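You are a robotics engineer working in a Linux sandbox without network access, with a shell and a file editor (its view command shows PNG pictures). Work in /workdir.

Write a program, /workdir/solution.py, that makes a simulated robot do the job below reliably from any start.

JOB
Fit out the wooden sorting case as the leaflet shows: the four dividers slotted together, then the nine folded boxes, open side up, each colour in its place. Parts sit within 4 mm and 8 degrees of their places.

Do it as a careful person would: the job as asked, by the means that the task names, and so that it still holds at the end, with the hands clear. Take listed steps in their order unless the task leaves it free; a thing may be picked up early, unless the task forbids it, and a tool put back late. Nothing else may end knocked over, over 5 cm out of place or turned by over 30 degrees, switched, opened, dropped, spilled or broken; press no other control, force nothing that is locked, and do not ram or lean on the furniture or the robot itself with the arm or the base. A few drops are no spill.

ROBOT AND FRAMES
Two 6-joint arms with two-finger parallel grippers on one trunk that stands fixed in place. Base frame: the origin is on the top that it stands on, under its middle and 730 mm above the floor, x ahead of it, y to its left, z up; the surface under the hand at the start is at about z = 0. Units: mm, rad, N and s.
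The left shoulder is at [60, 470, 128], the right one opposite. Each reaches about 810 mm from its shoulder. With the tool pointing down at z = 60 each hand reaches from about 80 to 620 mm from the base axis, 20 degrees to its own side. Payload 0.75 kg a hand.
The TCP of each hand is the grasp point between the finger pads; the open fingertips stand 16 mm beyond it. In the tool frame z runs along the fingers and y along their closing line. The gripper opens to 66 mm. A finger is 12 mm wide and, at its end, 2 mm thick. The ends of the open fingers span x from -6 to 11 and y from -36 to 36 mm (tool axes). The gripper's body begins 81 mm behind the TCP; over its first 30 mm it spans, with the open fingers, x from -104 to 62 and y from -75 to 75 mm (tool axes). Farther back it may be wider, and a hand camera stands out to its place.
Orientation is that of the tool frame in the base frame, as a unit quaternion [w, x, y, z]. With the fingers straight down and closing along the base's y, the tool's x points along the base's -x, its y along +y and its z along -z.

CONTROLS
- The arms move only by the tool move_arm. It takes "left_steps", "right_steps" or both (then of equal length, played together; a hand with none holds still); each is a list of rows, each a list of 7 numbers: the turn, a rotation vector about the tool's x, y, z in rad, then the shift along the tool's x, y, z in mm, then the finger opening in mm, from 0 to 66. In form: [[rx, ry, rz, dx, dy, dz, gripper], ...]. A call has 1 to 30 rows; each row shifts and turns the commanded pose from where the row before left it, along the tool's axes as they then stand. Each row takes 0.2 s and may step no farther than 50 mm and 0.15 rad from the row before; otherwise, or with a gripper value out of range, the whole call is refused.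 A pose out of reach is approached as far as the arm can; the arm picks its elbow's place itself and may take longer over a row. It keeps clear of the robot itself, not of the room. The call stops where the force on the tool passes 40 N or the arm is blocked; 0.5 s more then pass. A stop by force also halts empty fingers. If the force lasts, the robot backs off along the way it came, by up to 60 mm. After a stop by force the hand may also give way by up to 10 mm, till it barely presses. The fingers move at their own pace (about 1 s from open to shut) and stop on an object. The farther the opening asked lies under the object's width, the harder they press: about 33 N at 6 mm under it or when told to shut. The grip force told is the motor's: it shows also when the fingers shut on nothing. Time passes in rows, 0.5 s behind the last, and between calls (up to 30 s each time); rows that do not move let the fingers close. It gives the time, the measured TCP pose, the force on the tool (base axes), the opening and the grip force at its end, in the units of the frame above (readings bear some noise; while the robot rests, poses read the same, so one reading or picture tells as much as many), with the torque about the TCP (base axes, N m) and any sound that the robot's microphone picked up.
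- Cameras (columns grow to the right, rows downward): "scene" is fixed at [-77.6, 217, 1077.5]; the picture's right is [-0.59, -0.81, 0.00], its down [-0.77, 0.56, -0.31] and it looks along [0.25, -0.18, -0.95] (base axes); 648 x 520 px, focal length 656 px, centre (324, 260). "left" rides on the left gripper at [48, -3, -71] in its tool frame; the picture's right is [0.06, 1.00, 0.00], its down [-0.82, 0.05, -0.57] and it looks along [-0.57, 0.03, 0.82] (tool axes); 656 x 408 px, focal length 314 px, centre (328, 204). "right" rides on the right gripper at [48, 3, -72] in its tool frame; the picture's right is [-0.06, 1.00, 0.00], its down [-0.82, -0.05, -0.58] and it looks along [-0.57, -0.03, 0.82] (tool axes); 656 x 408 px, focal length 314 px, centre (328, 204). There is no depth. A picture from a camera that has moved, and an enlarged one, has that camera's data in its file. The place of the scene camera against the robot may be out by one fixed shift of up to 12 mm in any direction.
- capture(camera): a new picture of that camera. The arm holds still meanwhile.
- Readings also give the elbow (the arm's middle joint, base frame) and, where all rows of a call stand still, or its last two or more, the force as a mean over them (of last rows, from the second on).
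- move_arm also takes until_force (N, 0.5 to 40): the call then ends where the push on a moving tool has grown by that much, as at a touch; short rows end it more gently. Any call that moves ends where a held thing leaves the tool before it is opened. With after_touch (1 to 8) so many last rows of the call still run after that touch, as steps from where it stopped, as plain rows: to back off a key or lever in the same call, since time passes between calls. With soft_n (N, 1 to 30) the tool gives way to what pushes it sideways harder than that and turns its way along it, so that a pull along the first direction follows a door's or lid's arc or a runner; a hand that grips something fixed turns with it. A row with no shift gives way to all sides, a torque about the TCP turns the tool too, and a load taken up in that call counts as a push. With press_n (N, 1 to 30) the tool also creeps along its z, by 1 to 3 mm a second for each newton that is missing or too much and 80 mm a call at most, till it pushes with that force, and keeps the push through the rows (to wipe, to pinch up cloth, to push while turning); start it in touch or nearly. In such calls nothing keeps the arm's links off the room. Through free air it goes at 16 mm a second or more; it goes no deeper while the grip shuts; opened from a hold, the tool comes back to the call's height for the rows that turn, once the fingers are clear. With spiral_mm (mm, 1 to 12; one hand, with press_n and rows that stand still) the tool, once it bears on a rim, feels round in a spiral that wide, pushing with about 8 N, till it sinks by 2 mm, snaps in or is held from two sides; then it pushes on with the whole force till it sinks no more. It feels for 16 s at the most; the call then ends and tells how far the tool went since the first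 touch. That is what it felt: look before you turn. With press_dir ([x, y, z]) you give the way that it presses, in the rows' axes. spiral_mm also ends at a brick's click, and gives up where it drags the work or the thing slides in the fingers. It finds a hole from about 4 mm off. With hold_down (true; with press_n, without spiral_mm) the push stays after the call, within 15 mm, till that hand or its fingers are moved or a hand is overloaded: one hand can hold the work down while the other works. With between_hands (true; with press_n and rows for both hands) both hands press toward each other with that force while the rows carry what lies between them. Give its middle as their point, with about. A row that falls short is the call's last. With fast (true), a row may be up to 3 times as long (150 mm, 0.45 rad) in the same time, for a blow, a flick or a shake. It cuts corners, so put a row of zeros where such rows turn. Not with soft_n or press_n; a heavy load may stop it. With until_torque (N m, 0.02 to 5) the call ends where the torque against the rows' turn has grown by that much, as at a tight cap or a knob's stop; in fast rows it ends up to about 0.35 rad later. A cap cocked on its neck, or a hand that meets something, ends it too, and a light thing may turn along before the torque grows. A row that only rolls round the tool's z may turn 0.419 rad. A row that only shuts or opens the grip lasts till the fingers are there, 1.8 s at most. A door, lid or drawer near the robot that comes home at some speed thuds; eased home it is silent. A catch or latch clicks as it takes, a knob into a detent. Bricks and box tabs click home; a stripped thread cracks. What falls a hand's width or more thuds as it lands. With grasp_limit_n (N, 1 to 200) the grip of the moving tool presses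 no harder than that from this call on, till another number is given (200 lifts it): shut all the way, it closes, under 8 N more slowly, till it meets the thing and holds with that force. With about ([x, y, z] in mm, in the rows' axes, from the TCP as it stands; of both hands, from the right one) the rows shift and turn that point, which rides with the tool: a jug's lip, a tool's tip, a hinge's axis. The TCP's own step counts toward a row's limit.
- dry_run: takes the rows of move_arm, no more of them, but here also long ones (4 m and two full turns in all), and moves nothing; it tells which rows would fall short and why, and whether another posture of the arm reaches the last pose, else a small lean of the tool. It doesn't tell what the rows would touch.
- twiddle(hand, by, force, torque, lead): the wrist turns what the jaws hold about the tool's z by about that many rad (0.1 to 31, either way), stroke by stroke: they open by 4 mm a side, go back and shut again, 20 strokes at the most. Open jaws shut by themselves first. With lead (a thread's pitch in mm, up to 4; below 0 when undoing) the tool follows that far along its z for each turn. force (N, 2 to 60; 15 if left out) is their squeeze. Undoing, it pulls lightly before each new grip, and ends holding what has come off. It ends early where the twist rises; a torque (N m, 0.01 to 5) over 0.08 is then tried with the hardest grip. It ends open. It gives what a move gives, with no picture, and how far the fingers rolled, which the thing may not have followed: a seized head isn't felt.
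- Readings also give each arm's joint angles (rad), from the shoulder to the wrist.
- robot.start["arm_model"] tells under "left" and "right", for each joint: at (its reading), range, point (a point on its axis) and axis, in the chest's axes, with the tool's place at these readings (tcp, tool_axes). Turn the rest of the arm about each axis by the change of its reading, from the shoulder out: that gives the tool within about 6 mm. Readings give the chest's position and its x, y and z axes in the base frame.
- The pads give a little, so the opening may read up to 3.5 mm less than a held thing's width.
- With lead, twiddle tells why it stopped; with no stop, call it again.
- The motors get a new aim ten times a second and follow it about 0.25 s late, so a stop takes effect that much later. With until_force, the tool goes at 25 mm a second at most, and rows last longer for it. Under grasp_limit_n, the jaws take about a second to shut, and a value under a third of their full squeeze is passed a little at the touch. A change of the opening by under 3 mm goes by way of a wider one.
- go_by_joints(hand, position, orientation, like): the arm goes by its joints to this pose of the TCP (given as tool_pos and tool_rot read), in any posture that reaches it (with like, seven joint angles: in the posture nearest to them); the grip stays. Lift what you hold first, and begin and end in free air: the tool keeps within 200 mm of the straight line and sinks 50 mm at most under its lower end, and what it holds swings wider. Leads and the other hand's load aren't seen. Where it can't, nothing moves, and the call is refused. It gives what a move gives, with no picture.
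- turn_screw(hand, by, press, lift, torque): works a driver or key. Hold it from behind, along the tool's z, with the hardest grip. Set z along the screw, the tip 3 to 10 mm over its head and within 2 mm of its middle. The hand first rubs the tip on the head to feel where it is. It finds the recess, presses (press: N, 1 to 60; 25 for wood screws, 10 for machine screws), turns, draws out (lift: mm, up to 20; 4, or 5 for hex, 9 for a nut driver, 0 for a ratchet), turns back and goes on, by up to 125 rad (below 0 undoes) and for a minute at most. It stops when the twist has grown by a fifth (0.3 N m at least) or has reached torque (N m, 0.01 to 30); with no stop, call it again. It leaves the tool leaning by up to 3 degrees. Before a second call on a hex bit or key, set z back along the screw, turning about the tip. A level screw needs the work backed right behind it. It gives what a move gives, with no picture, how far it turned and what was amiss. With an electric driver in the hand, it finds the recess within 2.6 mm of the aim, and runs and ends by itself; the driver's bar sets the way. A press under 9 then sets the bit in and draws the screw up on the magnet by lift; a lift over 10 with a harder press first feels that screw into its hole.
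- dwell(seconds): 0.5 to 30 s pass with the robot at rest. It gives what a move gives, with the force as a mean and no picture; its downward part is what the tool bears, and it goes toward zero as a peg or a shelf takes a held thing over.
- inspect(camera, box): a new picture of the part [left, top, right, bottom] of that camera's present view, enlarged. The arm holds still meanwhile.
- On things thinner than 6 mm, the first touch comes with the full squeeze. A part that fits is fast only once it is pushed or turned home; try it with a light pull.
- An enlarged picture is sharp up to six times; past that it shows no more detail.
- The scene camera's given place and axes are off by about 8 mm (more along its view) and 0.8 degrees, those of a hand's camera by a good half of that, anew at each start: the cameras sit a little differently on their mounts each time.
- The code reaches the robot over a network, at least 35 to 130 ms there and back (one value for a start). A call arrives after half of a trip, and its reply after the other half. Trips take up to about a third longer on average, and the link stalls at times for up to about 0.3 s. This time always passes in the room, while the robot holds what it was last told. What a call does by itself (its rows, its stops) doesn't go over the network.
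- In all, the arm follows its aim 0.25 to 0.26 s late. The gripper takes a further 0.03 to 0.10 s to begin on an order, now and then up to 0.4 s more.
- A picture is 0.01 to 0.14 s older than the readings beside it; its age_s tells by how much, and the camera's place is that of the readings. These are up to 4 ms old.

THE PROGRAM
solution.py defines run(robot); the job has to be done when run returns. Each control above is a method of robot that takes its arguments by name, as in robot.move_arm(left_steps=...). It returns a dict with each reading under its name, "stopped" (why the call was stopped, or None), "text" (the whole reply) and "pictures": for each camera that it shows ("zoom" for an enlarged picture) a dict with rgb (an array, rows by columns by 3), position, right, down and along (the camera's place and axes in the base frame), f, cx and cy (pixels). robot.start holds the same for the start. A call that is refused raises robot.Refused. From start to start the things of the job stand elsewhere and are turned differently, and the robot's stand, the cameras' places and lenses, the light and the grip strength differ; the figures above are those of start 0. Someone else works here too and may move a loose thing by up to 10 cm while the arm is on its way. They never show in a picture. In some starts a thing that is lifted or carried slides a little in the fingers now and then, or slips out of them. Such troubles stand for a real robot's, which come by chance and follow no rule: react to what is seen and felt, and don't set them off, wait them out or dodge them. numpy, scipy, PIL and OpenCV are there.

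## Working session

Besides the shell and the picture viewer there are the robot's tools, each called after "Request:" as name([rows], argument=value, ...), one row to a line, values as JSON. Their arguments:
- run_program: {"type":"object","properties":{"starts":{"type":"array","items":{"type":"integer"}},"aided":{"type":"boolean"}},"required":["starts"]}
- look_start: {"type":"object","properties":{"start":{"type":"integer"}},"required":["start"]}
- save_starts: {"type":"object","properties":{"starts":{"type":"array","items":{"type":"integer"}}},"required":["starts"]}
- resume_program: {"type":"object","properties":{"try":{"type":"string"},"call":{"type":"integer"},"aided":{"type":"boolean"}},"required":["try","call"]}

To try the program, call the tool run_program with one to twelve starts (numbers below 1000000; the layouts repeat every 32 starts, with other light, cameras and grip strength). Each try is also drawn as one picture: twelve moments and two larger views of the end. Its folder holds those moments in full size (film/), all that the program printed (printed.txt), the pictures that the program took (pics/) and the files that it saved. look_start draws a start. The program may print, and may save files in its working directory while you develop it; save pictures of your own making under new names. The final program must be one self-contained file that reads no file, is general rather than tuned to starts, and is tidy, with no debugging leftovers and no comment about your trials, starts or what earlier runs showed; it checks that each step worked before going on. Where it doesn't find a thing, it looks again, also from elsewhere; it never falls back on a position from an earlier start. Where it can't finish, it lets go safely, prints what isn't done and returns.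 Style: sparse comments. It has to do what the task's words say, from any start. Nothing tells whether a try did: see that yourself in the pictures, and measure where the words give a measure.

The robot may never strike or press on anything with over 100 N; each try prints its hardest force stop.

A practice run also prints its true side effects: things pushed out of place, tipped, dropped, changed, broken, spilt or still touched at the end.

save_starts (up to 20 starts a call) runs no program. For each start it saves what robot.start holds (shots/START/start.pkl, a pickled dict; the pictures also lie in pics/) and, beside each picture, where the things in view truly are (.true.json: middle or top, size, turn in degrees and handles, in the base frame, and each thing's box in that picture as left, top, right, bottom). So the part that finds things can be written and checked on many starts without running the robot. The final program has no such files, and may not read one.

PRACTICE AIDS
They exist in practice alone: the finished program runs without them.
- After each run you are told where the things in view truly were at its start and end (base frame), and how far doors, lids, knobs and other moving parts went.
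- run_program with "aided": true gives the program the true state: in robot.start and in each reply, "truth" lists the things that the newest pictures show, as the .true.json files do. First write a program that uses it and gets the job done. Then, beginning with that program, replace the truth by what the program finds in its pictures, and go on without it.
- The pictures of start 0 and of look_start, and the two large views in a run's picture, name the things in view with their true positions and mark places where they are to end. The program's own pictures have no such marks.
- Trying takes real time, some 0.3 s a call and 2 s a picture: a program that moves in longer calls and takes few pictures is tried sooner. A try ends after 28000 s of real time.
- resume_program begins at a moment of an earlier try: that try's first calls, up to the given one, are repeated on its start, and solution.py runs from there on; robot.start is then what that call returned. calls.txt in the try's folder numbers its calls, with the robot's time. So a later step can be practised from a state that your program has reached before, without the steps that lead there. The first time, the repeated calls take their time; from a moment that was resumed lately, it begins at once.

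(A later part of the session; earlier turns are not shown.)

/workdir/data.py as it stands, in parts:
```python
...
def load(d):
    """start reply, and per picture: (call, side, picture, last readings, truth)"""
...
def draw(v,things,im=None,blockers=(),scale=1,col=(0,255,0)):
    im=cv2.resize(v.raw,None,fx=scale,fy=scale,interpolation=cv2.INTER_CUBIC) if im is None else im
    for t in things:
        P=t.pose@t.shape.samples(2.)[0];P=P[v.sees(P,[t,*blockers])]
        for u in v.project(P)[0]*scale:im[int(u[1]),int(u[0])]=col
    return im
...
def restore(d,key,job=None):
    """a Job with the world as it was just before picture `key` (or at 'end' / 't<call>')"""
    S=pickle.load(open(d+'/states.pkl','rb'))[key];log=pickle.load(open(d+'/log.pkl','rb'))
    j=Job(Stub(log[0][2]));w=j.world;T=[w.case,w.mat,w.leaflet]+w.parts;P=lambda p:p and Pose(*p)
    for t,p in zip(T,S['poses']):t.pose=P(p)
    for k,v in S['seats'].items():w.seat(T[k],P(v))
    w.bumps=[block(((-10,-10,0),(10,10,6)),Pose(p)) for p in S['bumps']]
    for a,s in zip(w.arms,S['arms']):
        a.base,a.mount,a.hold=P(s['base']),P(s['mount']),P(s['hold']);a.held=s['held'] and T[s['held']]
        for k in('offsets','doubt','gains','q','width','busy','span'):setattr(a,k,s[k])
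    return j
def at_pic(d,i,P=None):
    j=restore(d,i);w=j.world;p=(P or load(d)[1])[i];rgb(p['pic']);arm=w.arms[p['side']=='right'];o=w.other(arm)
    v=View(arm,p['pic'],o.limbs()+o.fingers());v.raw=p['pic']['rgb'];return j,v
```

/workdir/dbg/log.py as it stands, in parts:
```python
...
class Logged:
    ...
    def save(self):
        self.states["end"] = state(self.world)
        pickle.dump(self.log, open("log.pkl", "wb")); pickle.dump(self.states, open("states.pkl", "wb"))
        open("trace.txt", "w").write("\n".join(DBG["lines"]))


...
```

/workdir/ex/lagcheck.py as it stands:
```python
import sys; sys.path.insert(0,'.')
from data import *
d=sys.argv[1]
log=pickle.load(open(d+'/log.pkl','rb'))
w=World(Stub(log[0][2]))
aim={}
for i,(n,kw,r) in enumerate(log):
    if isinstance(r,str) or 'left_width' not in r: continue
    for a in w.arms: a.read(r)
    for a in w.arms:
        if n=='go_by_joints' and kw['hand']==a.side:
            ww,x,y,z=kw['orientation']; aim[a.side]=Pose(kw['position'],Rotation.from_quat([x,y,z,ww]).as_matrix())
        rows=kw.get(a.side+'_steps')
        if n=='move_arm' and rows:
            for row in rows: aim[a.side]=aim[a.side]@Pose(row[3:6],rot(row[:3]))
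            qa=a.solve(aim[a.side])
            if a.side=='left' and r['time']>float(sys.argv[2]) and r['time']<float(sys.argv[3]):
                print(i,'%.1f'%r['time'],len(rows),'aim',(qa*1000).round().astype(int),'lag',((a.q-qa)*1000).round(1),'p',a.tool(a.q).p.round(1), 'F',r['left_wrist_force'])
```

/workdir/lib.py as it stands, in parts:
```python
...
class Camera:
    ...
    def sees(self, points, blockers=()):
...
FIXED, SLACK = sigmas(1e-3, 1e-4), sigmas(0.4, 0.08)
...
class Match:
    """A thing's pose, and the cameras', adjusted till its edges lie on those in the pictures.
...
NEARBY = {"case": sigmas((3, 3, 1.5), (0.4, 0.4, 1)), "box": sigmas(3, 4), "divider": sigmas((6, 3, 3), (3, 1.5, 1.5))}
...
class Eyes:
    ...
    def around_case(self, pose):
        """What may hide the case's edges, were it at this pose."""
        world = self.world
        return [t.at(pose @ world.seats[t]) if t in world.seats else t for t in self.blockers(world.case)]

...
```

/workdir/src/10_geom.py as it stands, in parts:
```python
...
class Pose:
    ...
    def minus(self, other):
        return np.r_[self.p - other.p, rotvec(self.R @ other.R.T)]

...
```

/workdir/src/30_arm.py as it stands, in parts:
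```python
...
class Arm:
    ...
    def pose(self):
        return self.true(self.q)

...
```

```bash
cd /workdir && sed 's/ cpu[0-9]*//' runs/015_start0/trace.txt | awk 'NR>204' | cut -c1-170 | head -32; cat > ex/showpics.py <<'E'
import sys; sys.path.insert(0,'.')
from data import *
d=sys.argv[1];P=load(d)[1];ims=[]
args=sys.argv[2:];cols=2;over=True;size=(656,408)
for a in list(args):
    if a.startswith('c'):cols=int(a[1:]);args.remove(a)
    if a=='raw':over=False;args.remove(a)
    if a=='small':size=(440,274);args.remove(a)
for i in map(int,args):
    j,v=at_pic(d,i,P);w=j.world
    im=v.raw.copy()
    if over:
        S=pickle.load(open(d+'/states.pkl','rb'));w2=restore(d,i+1 if i+1 in S else 'end').world
        T=[t for t in [w.case]+w.parts if t.pose]
        for t in T: im=draw(v,[t],im,[o for o in T if o is not t])
    s=min(size[0]/im.shape[1],size[1]/im.shape[0]);im=cv2.resize(im,None,fx=s,fy=s,interpolation=cv2.INTER_AREA)
    c=np.zeros((size[1],size[0],3),np.uint8);c[:im.shape[0],:im.shape[1]]=im;cv2.putText(c,str(i),(5,20),0,.7,(255,0,0),2);ims.append(c)
while len(ims)%cols:ims.append(ims[0]*0)
Image.fromarray(np.vstack([np.hstack(ims[k:k+cols]) for k in range(0,len(ims),cols)])).save('o.png')
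E
python ex/showpics.py runs/015_start0 raw 28 29 57 58 65 69
```

```text
 417.3 c235 p66 track red box . -> True (341.6 147.4 30.9 y0.2 t4)
 417.3 c235 p66 is_home red box -> True (-63.3 60.9 19.5 y90.0 t0)
 417.3 c235 p66 > fit orange box
 417.3 c235 p66 > pick orange box .
 417.3 c235 p66 route orange box -> plan 4.3 left g1.2 open66 (342.5 83.9 28.2 y90.3 t0) 
 422.9 c238 p67 track orange box . -> True (207.3 -119.0 20.2 y84.2 t2)
 426.8 c240 p67 settle left (208.3 -116.1 65.2 y84.6 t158) 1.3 -> - [0.7 0.5 0.7]
 428.6 c241 p67 slide left (207.9 -116.1 41.2 y84.6 t158) -> - [-0.1  1.5  1.6]
 430.2 c242 p67 shut left orange box 53.0 -> - w52.5 (4.3 0.0 22.7 y0.0 t156)
 432.5 c243 p67 slide left (208.1 -114.1 103.2 y84.8 t159) 10 -> - [-1.8  0.9 -1.2]
 432.5 c243 p67 > drop_in left (0.0 61.3 19.5 y180.0 t0)
 434.6 c245 p68 check_hold left . -> True (2.7 -0.2 19.1 y-0.6 t159) in case (0.4 62.7 78.8 y-179.1 t3)
 434.6 c245 p68 track case . -> False (281.1 83.7 8.7 y-89.7 t0)
 434.6 c245 p68 > locate case right
 439.3 c247 p69 track case . -> True (281.3 82.9 8.9 y-89.8 t0)
 439.3 c247 p69 > drop_in left (0.0 61.3 19.5 y-90.0 t0)
 447.1 c250 p70 check_hold left . -> True (2.6 0.2 17.8 y-0.5 t158) in case (-0.5 59.0 75.2 y-90.3 t1)
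 447.1 c250 p70 track case . -> False (281.3 82.9 8.9 y-89.8 t0)
 447.1 c250 p70 > locate case right
 447.1 c250 p70 ! locate the right camera finds no place to look from
 447.1 c250 p70 ! drop_in the right camera finds no place to look from
 447.1 c250 p70 > recover orange box
 447.1 c250 p70 > drop_in left (0.0 61.3 19.5 y-90.0 t0)
 448.2 c252 p71 check_hold left . -> True (2.4 0.1 17.4 y-0.7 t158) in case (0.1 60.0 75.1 y-89.7 t1)
 448.2 c252 p71 track case . -> False (281.3 82.9 8.9 y-89.8 t0)
 448.2 c252 p71 > locate case right
 448.2 c252 p71 ! locate the right camera finds no place to look from
 448.2 c252 p71 ! drop_in the right camera finds no place to look from
 448.2 c252 p71 > recover orange box
 448.2 c252 p71 > set_down left (220.0 -80.0 22.5 y90.0 t0)
 454.0 c254 p71 settle left (220.4 -75.7 59.5 y89.9 t158) 2.0 -> - [0.2 0.2 0.2]
 455.6 c255 p71 slide left (220.4 -75.7 39.0 y89.9 t158) -> - [-0.6  1.  -0.2]
```

View /workdir/o.png

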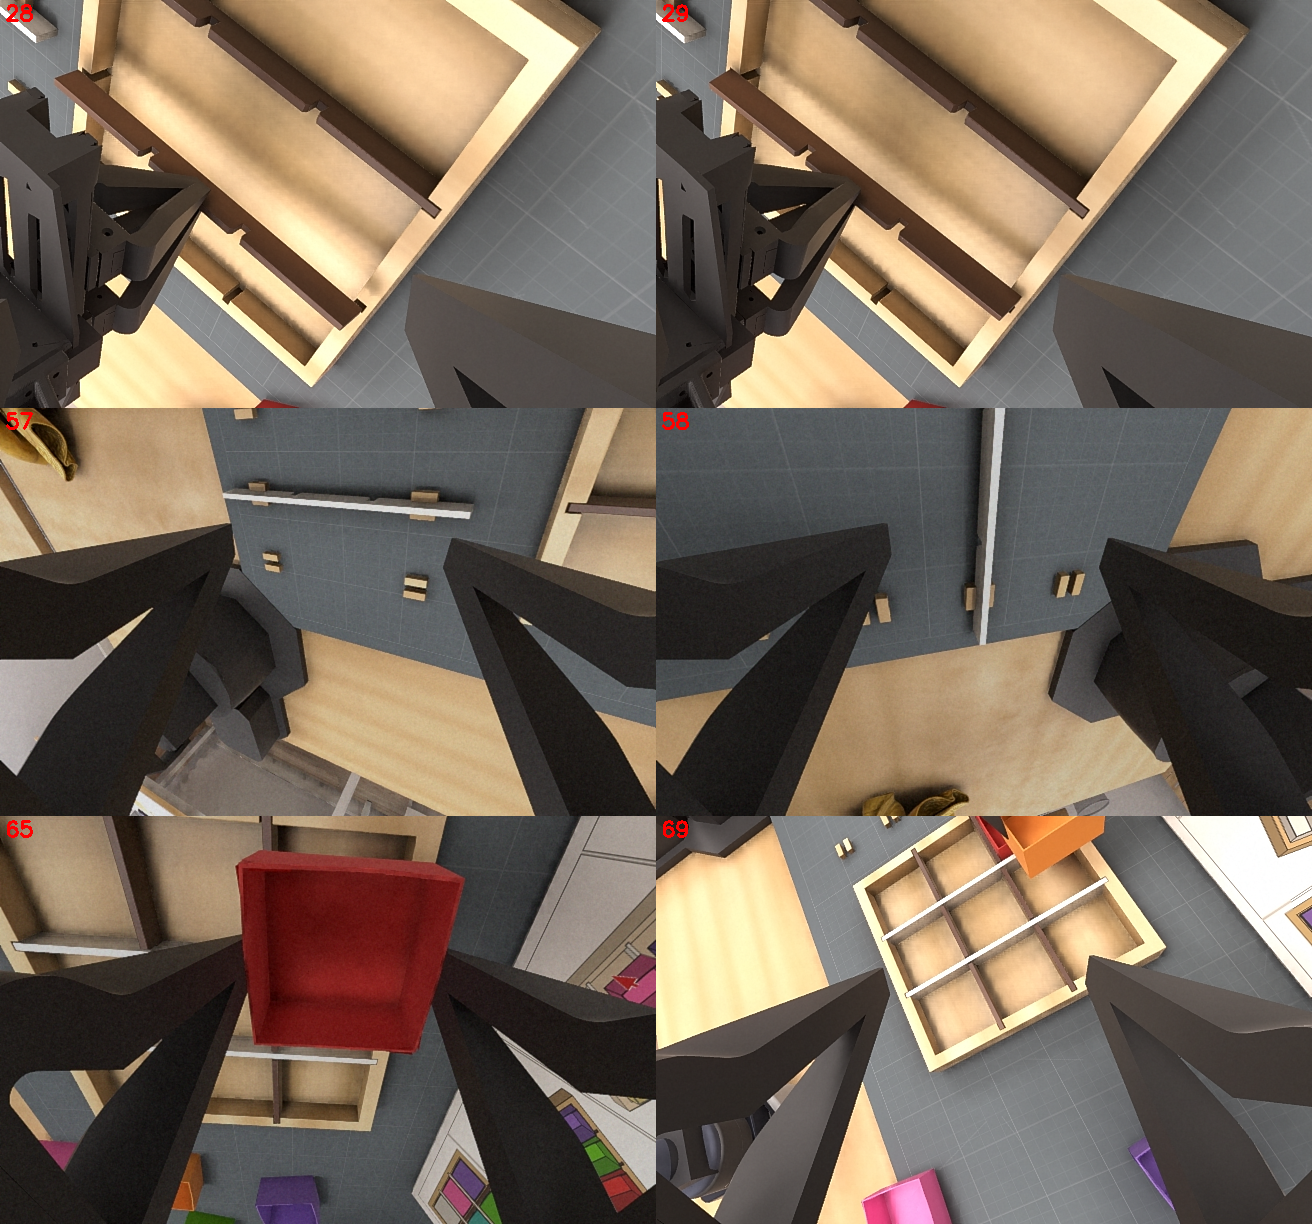

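```bash
cd /workdir && sed 's/ cpu[0-9]*//' runs/015_start3/trace.txt | awk 'NR>14' | grep -v "track case . -> True\|route\|settle" | cut -c1-160 | head -120
```

```text
  76.3 c38 p14 > fit dark divider
  76.3 c38 p14 > pick dark divider .
  76.3 c38 p14 > locate dark divider left
  96.0 c40 p15 track dark divider . -> True (396.6 202.9 17.0 y93.6 t1)
  99.9 c42 p16 track dark divider . -> True (395.4 203.6 17.5 y93.7 t1)
 103.6 c44 p16 slide left (395.1 206.9 34.5 y-86.3 t179) -> - [ 0.1 -0.6  1.1]
 104.8 c45 p16 shut left dark divider 4.0 -> - w3.3 (2.8 0.0 18.1 y180.0 t180)
 107.2 c46 p16 slide left (394.3 206.2 99.5 y-86.5 t180) 10 -> - [-0.1 -0.3  0.1]
 107.2 c46 p16 > slot_in left (0.0 30.7 14.0 y180.0 t0)
 118.0 c50 p17 check_hold left . -> True (3.6 -1.1 17.1 y179.5 t178) in case (-0.8 31.0 52.0 y-179.2 t2)
 120.0 c52 p18 check_hold left . -> True (2.5 -0.8 17.7 y179.5 t178) in case (0.1 31.9 40.2 y179.8 t1)
 123.7 c55 p19 check_hold left . -> True (2.6 -0.5 17.7 y179.3 t178) in case (0.4 30.8 33.6 y-179.9 t0)
 124.6 c57 p20 measure_drop right dark divider (0.0 30.7 14.0 y180.0 t0) -> [[-0.5  0.  14.8] [-1.   0.7  1.4]] 
 124.6 c57 p20 is_home dark divider -> False (0.7 30.3 22.1 y-179.8 t4)
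 127.1 c58 p20 slide left (242.2 0.8 49.0 y-5.7 t178) 1.5 -> - [-0.6 -2.   7. ]
 127.1 c59 p21 measure_drop right dark divider (0.0 30.7 14.0 y180.0 t0) -> [[-1.7 -1.6 10.8] [-2.   1.   1.1]] 
 127.1 c59 p21 is_home dark divider -> False (1.8 31.0 20.0 y-179.2 t4)
 129.7 c60 p21 slide left (242.5 3.9 46.7 y-5.7 t178) 1.5 -> - [-0.6 -5.   9. ]
 129.7 c61 p22 measure_drop right dark divider (0.0 30.7 14.0 y180.0 t0) -> [[-0.8  1.5 14.7] [-1.4 -0.4 -0.8]] 
 129.7 c61 p22 is_home dark divider -> False (1.1 30.1 21.0 y179.4 t6)
 132.0 c62 p22 slide left (242.3 -0.1 47.9 y-5.7 t178) 1.5 -> - [-0.3 -1.6  7.9]
 132.0 c63 p23 measure_drop right dark divider (0.0 30.7 14.0 y180.0 t0) -> [[-1.5  0.4 12.2] [-1.7  2.5  3.9]] 
 132.0 c63 p23 is_home dark divider -> False (1.6 29.2 22.1 y-179.4 t5)
 134.6 c64 p23 slide left (242.7 4.9 49.0 y-5.7 t178) 1.5 -> - [-0.4 -4.5  6.8]
 134.6 c65 p24 measure_drop right dark divider (0.0 30.7 14.0 y180.0 t0) -> [[-0.8  1.3 15.1] [-1.3  0.6  1.2]] 
 134.6 c65 p24 is_home dark divider -> False (1.1 29.7 22.2 y179.8 t5)
 136.7 c66 p24 slide left (242.6 2.4 49.1 y-5.7 t178) 1.5 -> - [-0.5 -1.8  6.6]
 137.7 c67 p24 ! shut the dark divider is not in the fingers
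 137.7 c67 p24 ! slot_in the dark divider is not in the fingers
 137.7 c67 p24 > recover dark divider
 141.4 c69 p24 slide left (242.2 3.7 121.0 y-5.8 t177) 10 -> - [-1.5 -0.3 -0. ]
 141.4 c69 p24 > locate dark divider
 145.4 c72 p25 track dark divider . -> True (245.7 5.5 16.4 y174.0 t8)
 145.4 c72 p25 is_home dark divider -> False (-0.0 34.2 7.0 y179.0 t8)
 145.4 c72 p25 > pick dark divider .
 145.4 c72 p25 > locate dark divider right
 154.0 c75 p26 track dark divider . -> True (253.9 8.6 19.2 y175.2 t5)
 157.6 c77 p27 track dark divider . -> True (247.0 1.2 30.1 y174.4 t7)
 161.3 c79 p27 slide right (249.3 2.7 47.2 y174.4 t173) -> - [-0.   0.1  1. ]
 163.4 c80 p27 shut right dark divider 4.0 -> - w3.5 (3.4 0.0 18.0 y0.0 t180)
 165.8 c81 p27 slide right (249.6 9.0 111.3 y174.6 t173) 10 -> - [-0.6 -0.8 -3.1]
 165.8 c81 p27 > slot_in right (0.0 -30.7 14.0 y180.0 t0)
 170.5 c84 p28 check_hold right . -> False (3.4 0.0 18.0 y0.0 t180) in case (1.7 -31.5 50.3 y180.0 t0)
 170.5 c84 p28 ! slot_in the dark divider does not show in the right hand
 170.5 c84 p28 > recover dark divider
 170.5 c84 p28 > set_down right (100.0 60.0 8.0 y-90.0 t0)
 177.9 c86 p28 STOPPED stopped in row 14 (right hand): the held thing left the tool; the commanded pose is now the measured one
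 177.9 c86 p28 ! set_down the right arm was stopped on its way: stopped in row 14 (right hand): the held thing left the tool; the commanded pose is now the meas
 177.9 c86 p28 > recover dark divider
 181.5 c88 p28 slide right (99.4 62.8 146.9 y-90.2 t180) 10 -> - [ 0.9 -1.4 -2.1]
 181.5 c88 p28 > locate dark divider
 189.3 c92 p29 track dark divider . -> True (95.8 60.0 24.6 y-85.5 t3)
 189.3 c92 p29 is_home dark divider -> False (-155.5 74.8 15.0 y-80.2 t3)
 189.3 c92 p29 > pick dark divider .
 189.3 c92 p29 > locate dark divider left
 190.3 c94 p30 track dark divider . -> True (91.0 59.2 16.8 y-84.3 t20)
 194.2 c96 p31 track dark divider . -> True (90.0 58.4 12.5 y-83.3 t20)
 198.5 c98 p31 slide left (95.8 56.7 28.8 y96.7 t160) -> - [0.4 0.9 1.8]
 199.8 c99 p31 ! shut the dark divider is not in the fingers
 199.8 c99 p31 ! pick the dark divider is not in the fingers
 199.8 c99 p31 > recover dark divider
 203.6 c101 p31 slide left (114.7 58.9 90.2 y97.2 t160) 10 -> - [-1.2  0.4  0.2]
 203.6 c101 p31 > locate dark divider
 207.3 c104 p32 track dark divider . -> False (90.0 58.4 22.0 y-83.3 t20)
 207.3 c104 p32 find dark divider . -> True (97.4 63.3 19.4 y92.6 t86)
 207.3 c104 p32 is_home dark divider -> False (-154.2 78.3 9.8 y97.8 t86)
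 207.3 c104 p32 > pick dark divider .
 207.3 c104 p32 > locate dark divider left
 208.4 c106 p33 track dark divider . -> True (97.4 62.2 20.4 y92.5 t97)
 210.7 c108 p34 track dark divider . -> True (98.0 62.7 21.2 y92.3 t98)
 214.4 c110 p34 slide left (98.2 110.2 39.2 y92.3 t171) -> - [ 0.4 -1.4  7.7]
 216.0 c111 p34 shut left dark divider 16.0 -> - w15.2 (-47.7 0.0 22.7 y0.0 t90)
 217.2 c112 p34 STOPPED stopped in row 4 (left hand): the held thing left the tool; the commanded pose is now the measured one
 217.2 c112 p34 slide left (111.6 108.3 110.3 y92.7 t171) 10 -> . [ -8.8  -2.3 -53.6]
 217.2 c112 p34 ! pick the dark divider is not in the fingers
 217.2 c112 p34 > recover dark divider
 221.1 c114 p34 slide left (112.1 106.3 120.6 y92.4 t171) 10 -> - [-1.9  2.6 -6.1]
 221.1 c114 p34 > locate dark divider
 225.5 c118 p35 track dark divider . -> True (96.9 57.6 20.1 y90.4 t95)
 225.5 c118 p35 is_home dark divider -> False (-154.2 72.5 10.5 y95.6 t95)
 225.5 c118 p35 > pick dark divider .
 225.5 c118 p35 > locate dark divider left
 226.4 c120 p36 track dark divider . -> True (97.2 58.4 19.6 y90.1 t94)
 228.9 c122 p37 track dark divider . -> True (97.4 59.2 23.4 y89.9 t94)
 232.5 c124 p37 slide left (98.6 105.7 43.5 y89.9 t172) -> - [ 1.2 -0.3  2.7]
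 234.3 c125 p37 shut left dark divider 16.0 -> - w15.3 (-48.6 -0.0 17.4 y0.0 t90)
 236.7 c126 p37 slide left (105.9 105.3 110.2 y90.2 t172) 10 -> - [-0.9 -0.   0.3]
 236.7 c126 p37 > recover dark divider
 236.7 c126 p37 > hand_over left
 245.8 c130 p38 check_hold left . -> True (-49.1 5.2 13.1 y-2.8 t90) in case (-1.0 -40.9 169.4 y7.0 t45)
 249.8 c132 p38 slide right (243.4 -81.5 190.6 y-178.3 t135) -> - [ 0.1 -1.4 -1.4]
 252.1 c133 p38 shut right dark divider 4.0 -> - w3.2 (3.5 0.0 17.0 y180.0 t180)
 256.0 c135 p38 slide left (288.9 -19.0 224.1 y-0.5 t135) 10 -> - [-2.1  0.5  3.4]
 261.6 c136 p38 > slot_in right (0.0 -30.7 14.0 y0.0 t0)
 268.9 c140 p39 track case . -> False (243.8 -28.7 9.3 y-5.3 t0)
 268.9 c140 p39 > locate case left
 270.2 c142 p40 track case . -> False (243.8 -28.7 9.3 y-5.3 t0)
 270.2 c142 p40 find case . -> False (243.8 -28.7 9.3 y-5.3 t0)
 273.2 c144 p41 track case . -> False (243.8 -28.7 9.3 y-5.3 t0)
 273.2 c144 p41 find case . -> True (154.9 20.3 8.5 y14.5 t4)
 276.0 c145 p41 slide right (244.5 -60.6 141.6 y174.8 t180) 10 -> - [-0.7 -0.   1.2]
 276.0 c145 p41 > slot_in right (0.0 -30.7 14.0 y0.0 t0)
 284.8 c149 p42 check_hold right . -> True (2.2 -4.1 23.2 y-177.8 t178) in case (3.2 -30.6 44.4 y-2.1 t2)
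 288.5 c152 p43 check_hold right . -> True (3.2 -3.0 23.3 y-178.0 t177) in case (0.5 -31.2 41.1 y0.2 t1)
 292.2 c155 p44 check_hold right . -> True (3.2 -0.6 21.2 y-179.7 t176) in case (0.8 -28.6 35.7 y1.6 t1)
 301.2 c161 p45 check_hold right . -> True (3.2 -0.7 21.1 y-179.8 t176) in case (0.9 -30.8 32.9 y0.0 t0)
 306.8 c165 p46 check_hold right . -> True (3.4 -0.6 20.9 y-179.8 t175) in case (1.2 -30.5 34.2 y0.2 t0)
 310.5 c168 p47 check_hold right . -> True (3.2 -0.4 21.0 y-179.9 t175) in case (1.7 -31.0 33.5 y0.2 t0)
 312.0 c170 p48 measure_drop left dark divider (0.0 -30.7 14.0 y0.0 t0) -> [[-0.9 -0.4 -0.2] [-0.9 -0.5 -0.7]] 
 312.0 c170 p48 is_home dark divider -> True (-0.0 -30.7 14.0 y0.0 t0)
 315.3 c172 p48 slide right (165.8 -14.1 126.6 y-165.0 t177) 10 -> - [ 0.2 -0.1 -1.4]
 315.3 c172 p48 > fit dark divider
 315.3 c172 p48 > pick dark divider .
 315.3 c172 p48 > locate dark divider left
 317.3 c174 p49 track dark divider . -> True (286.8 312.6 17.9 y69.6 t1)
 322.0 c176 p50 track dark divider . -> True (286.4 312.7 16.4 y69.6 t0)
 325.8 c178 p50 slide left (287.5 315.9 33.4 y-110.4 t180) -> - [ 0.2 -0.2  0.3]
 327.7 c179 p50 shut left dark divider 4.0 -> - w3.5 (3.3 0.0 17.3 y180.0 t180)
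 330.1 c180 p50 slide left (287.2 316.7 97.1 y-110.5 t180) 10 -> - [-0.4 -0.1  0.6]
 330.1 c180 p50 > slot_in left (0.0 30.7 14.0 y0.0 t0)
```

```bash
cd /workdir && python ex/showpics.py runs/015_start3 small c3 20 21 25 28 29 30 32 34 39 && python -c "
from PIL import Image; print(Image.open('/workdir/o.png').size)"
```

```text
(1320, 822)
```

View /workdir/o.png

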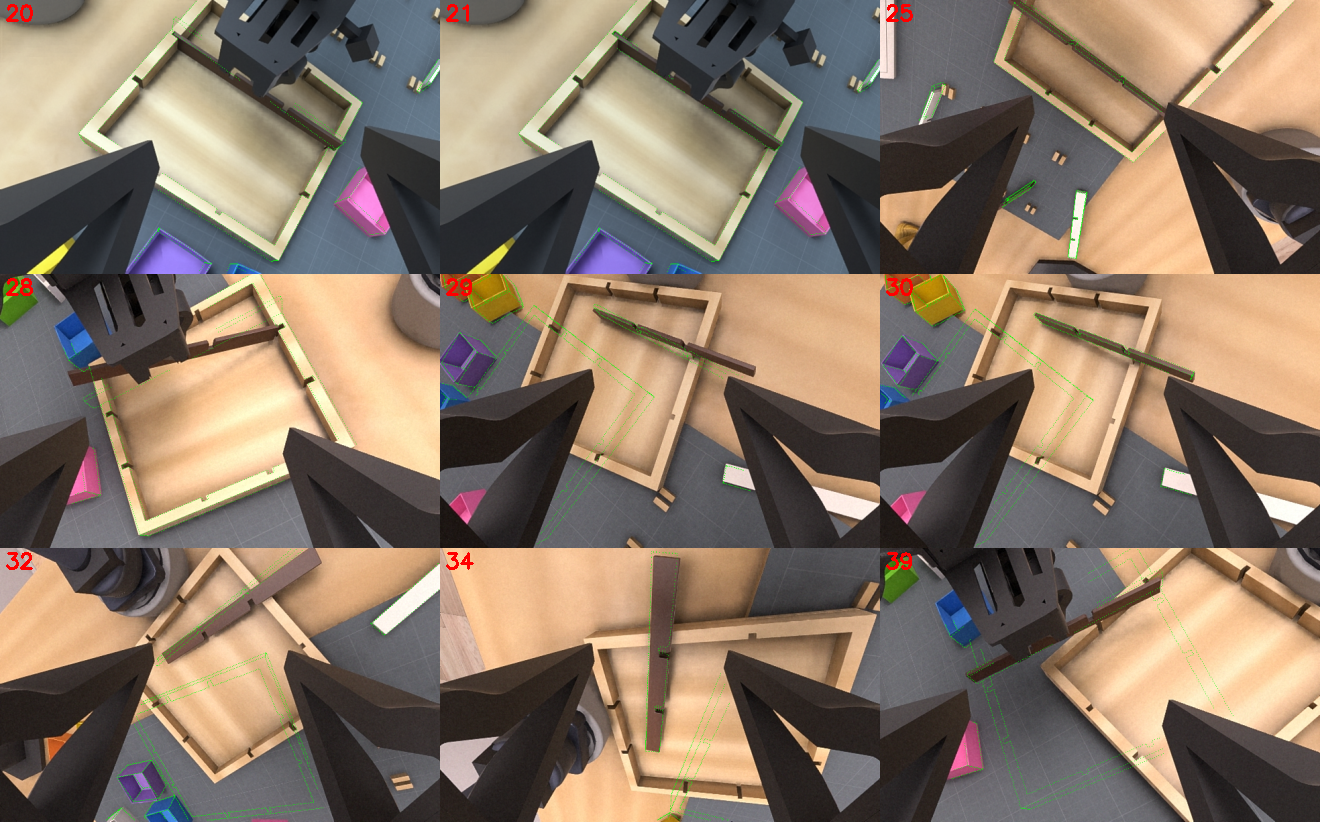

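```bash
cd /workdir && python ex/showpics.py runs/015_start3 c2 24 26 27 28 && python ex/lagcheck.py runs/015_start3 124 142 | cut -c1-150
```

```text
56 124.6 1 aim [-1185   533  1341   -38  1235  2037] lag [ 0.9  5.3  5.6 -0.   2.   3.3] p [239.8   9.8  62.9] F [-2.3, 6.1, 1.6]
58 127.1 9 aim [-1185   537  1352   -37  1202  2039] lag [ 0.2  3.3  2.1 -1.9  9.1  0.7] p [240.2   6.7  59.9] F [0.8, -0.7, 9.0]
60 129.7 9 aim [-1183   528  1374   -37  1191  2042] lag [-2.8  2.5 -1.1 -0.6 -2.8 -0.3] p [240.3   7.   59.6] F [-0.4, -2.1, 7.7]
62 132.0 8 aim [-1186   547  1341   -37  1209  2038] lag [ 0.5 -5.6 11.4 -0.8  1.2  3.1] p [240.5   6.2  59.8] F [-5.8, 14.1, 6.7]
64 134.6 9 aim [-1181   520  1375   -37  1196  2043] lag [-2.   7.2  1.5 -0.8 -7.4  7.2] p [240.8   8.5  59.6] F [1.6, -6.3, 3.8]
66 136.7 7 aim [-1184   537  1354   -37  1206  2040] lag [-0.  -4.  13.8 -0.7 -4.9  5.1] p [240.6   8.6  59.6] F [-6.0, 12.1, 3.6]
67 137.7 1 aim [-1184   537  1354   -37  1206  2040] lag [ 0.3 -4.1 13.3 -0.5 -3.6  3.2] p [240.7   8.8  59.8] F [-2.8, 3.4, 5.8]
68 139.1 1 aim [-1184   537  1354   -37  1206  2040] lag [-0.7 -4.5 13.5 -0.1 -5.5  4.7] p [240.4   8.3  59.9] F [-1.5, 4.2, -1.8]
69 141.4 9 aim [-1180   436  1237   -40  1386  2044] lag [-2.7 30.5 19.1  2.4 -4.3 -0.5] p [239.7  11.7 124.6] F [-0.1, -1.7, -7.0]
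```

View /workdir/o.png

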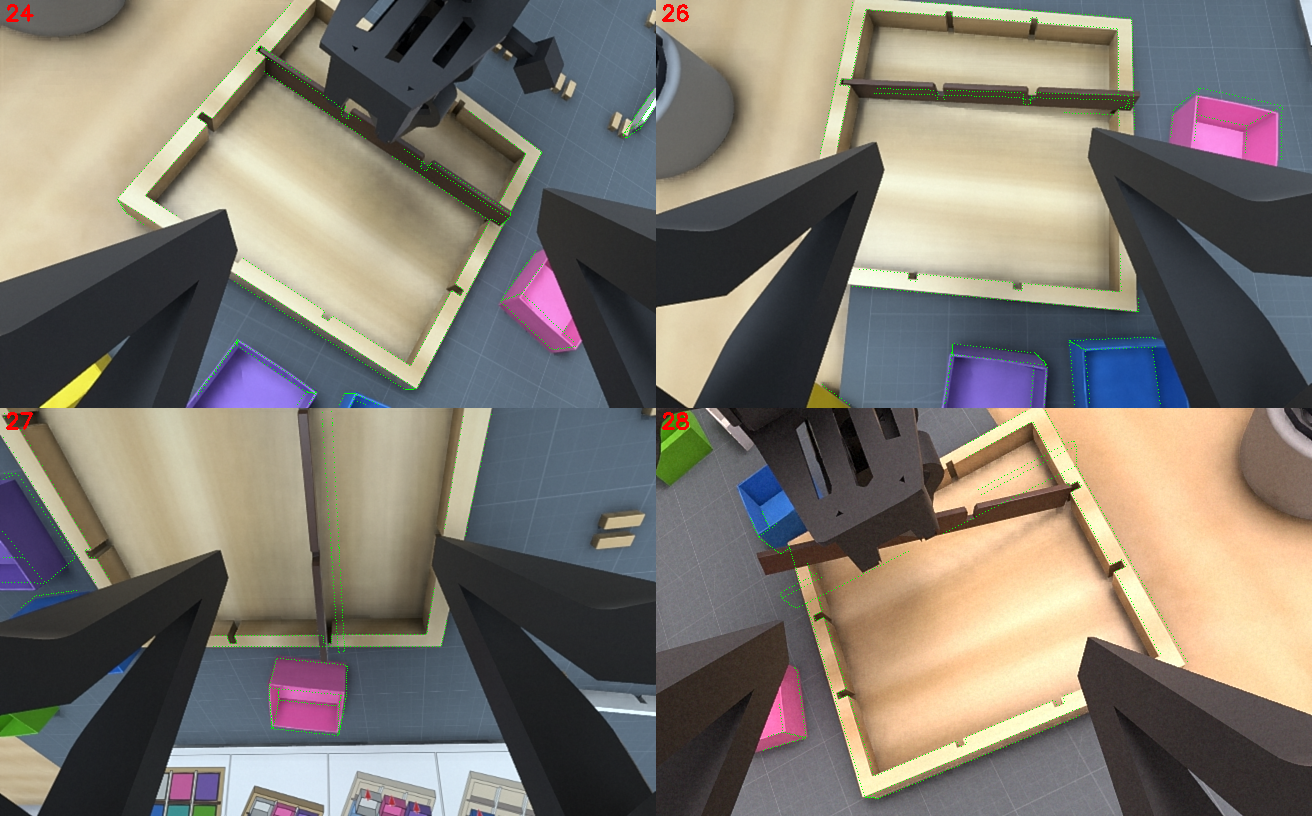

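```bash
cd /workdir && cat > ex/owncase.py <<'E'
import sys; sys.path.insert(0,'.')
from data import *
import re
for d in sys.argv[1:]:
    P=load(d)[1];S=pickle.load(open(d+'/states.pkl','rb'));seen=set()
    for i,p in enumerate(P):
        a=S[i]['arms'][p['side']=='right']
        if a['held'] and a['held']>=7:
            key=tuple(a['q'].round(1))
            if key in seen: continue
            seen.add(key)
            j,v=at_pic(d,i,P);w=j.world;c=w.case;bl=j.eyes.around_case(c.pose)
            m=Match(c,[v],NEARBY['case'],SLACK,bl)
            print(d[-7:],i,'core %.2f'%v.sees(c.pose@c.shape.core,bl).mean(),'sup %.2f n %d fill %.2f'%(m.support,m.count,m.fill),m.doubt[:3],m.pose.minus(c.pose)[:3])
E
python ex/owncase.py runs/015_start{0,5,3}; python ex/showpics.py runs/015_start0 c2 68 70
```

```text
_start0 65 core 0.38 sup 0.85 n 312 fill 1.00 [0.46 0.47 0.41] [-0.09  1.12 -0.5 ]
_start0 68 core 0.08 sup 0.90 n 161 fill 1.00 [0.46 0.46 0.41] [-0.14 -0.63 -0.07]
_start0 70 core 0.17 sup 0.95 n 145 fill 1.00 [0.45 0.45 0.4 ] [-0.5   0.24 -0.55]
_start0 71 core 0.17 sup 0.94 n 147 fill 1.00 [0.45 0.44 0.41] [-0.6   0.19 -0.35]
_start5 49 core 0.17 sup 0.87 n 223 fill 1.00 [0.47 0.46 0.41] [-0.52  0.11 -0.38]
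_start5 53 core 0.12 sup 0.58 n 268 fill 1.00 [0.45 0.46 0.41] [-0.78  0.46 -0.47]
_start5 54 core 0.54 sup 0.80 n 555 fill 1.00 [0.46 0.48 0.42] [-0.31  1.09  0.34]
_start5 57 core 0.17 sup 0.74 n 387 fill 0.67 [0.45 0.45 0.39] [-0.28  0.71  0.22]
_start5 58 core 0.17 sup 0.79 n 231 fill 0.67 [0.45 0.45 0.39] [-0.23  0.58  0.35]
_start3 115 core 0.58 sup 0.81 n 467 fill 0.88 [0.47 0.48 0.41] [-0.1  -0.73 -0.18]
_start3 118 core 0.17 sup 0.79 n 318 fill 0.71 [0.47 0.46 0.4 ] [ 0.48  0.6  -0.11]
_start3 119 core 0.12 sup 0.75 n 216 fill 0.99 [0.46 0.46 0.4 ] [ 0.16  0.35 -0.23]
```

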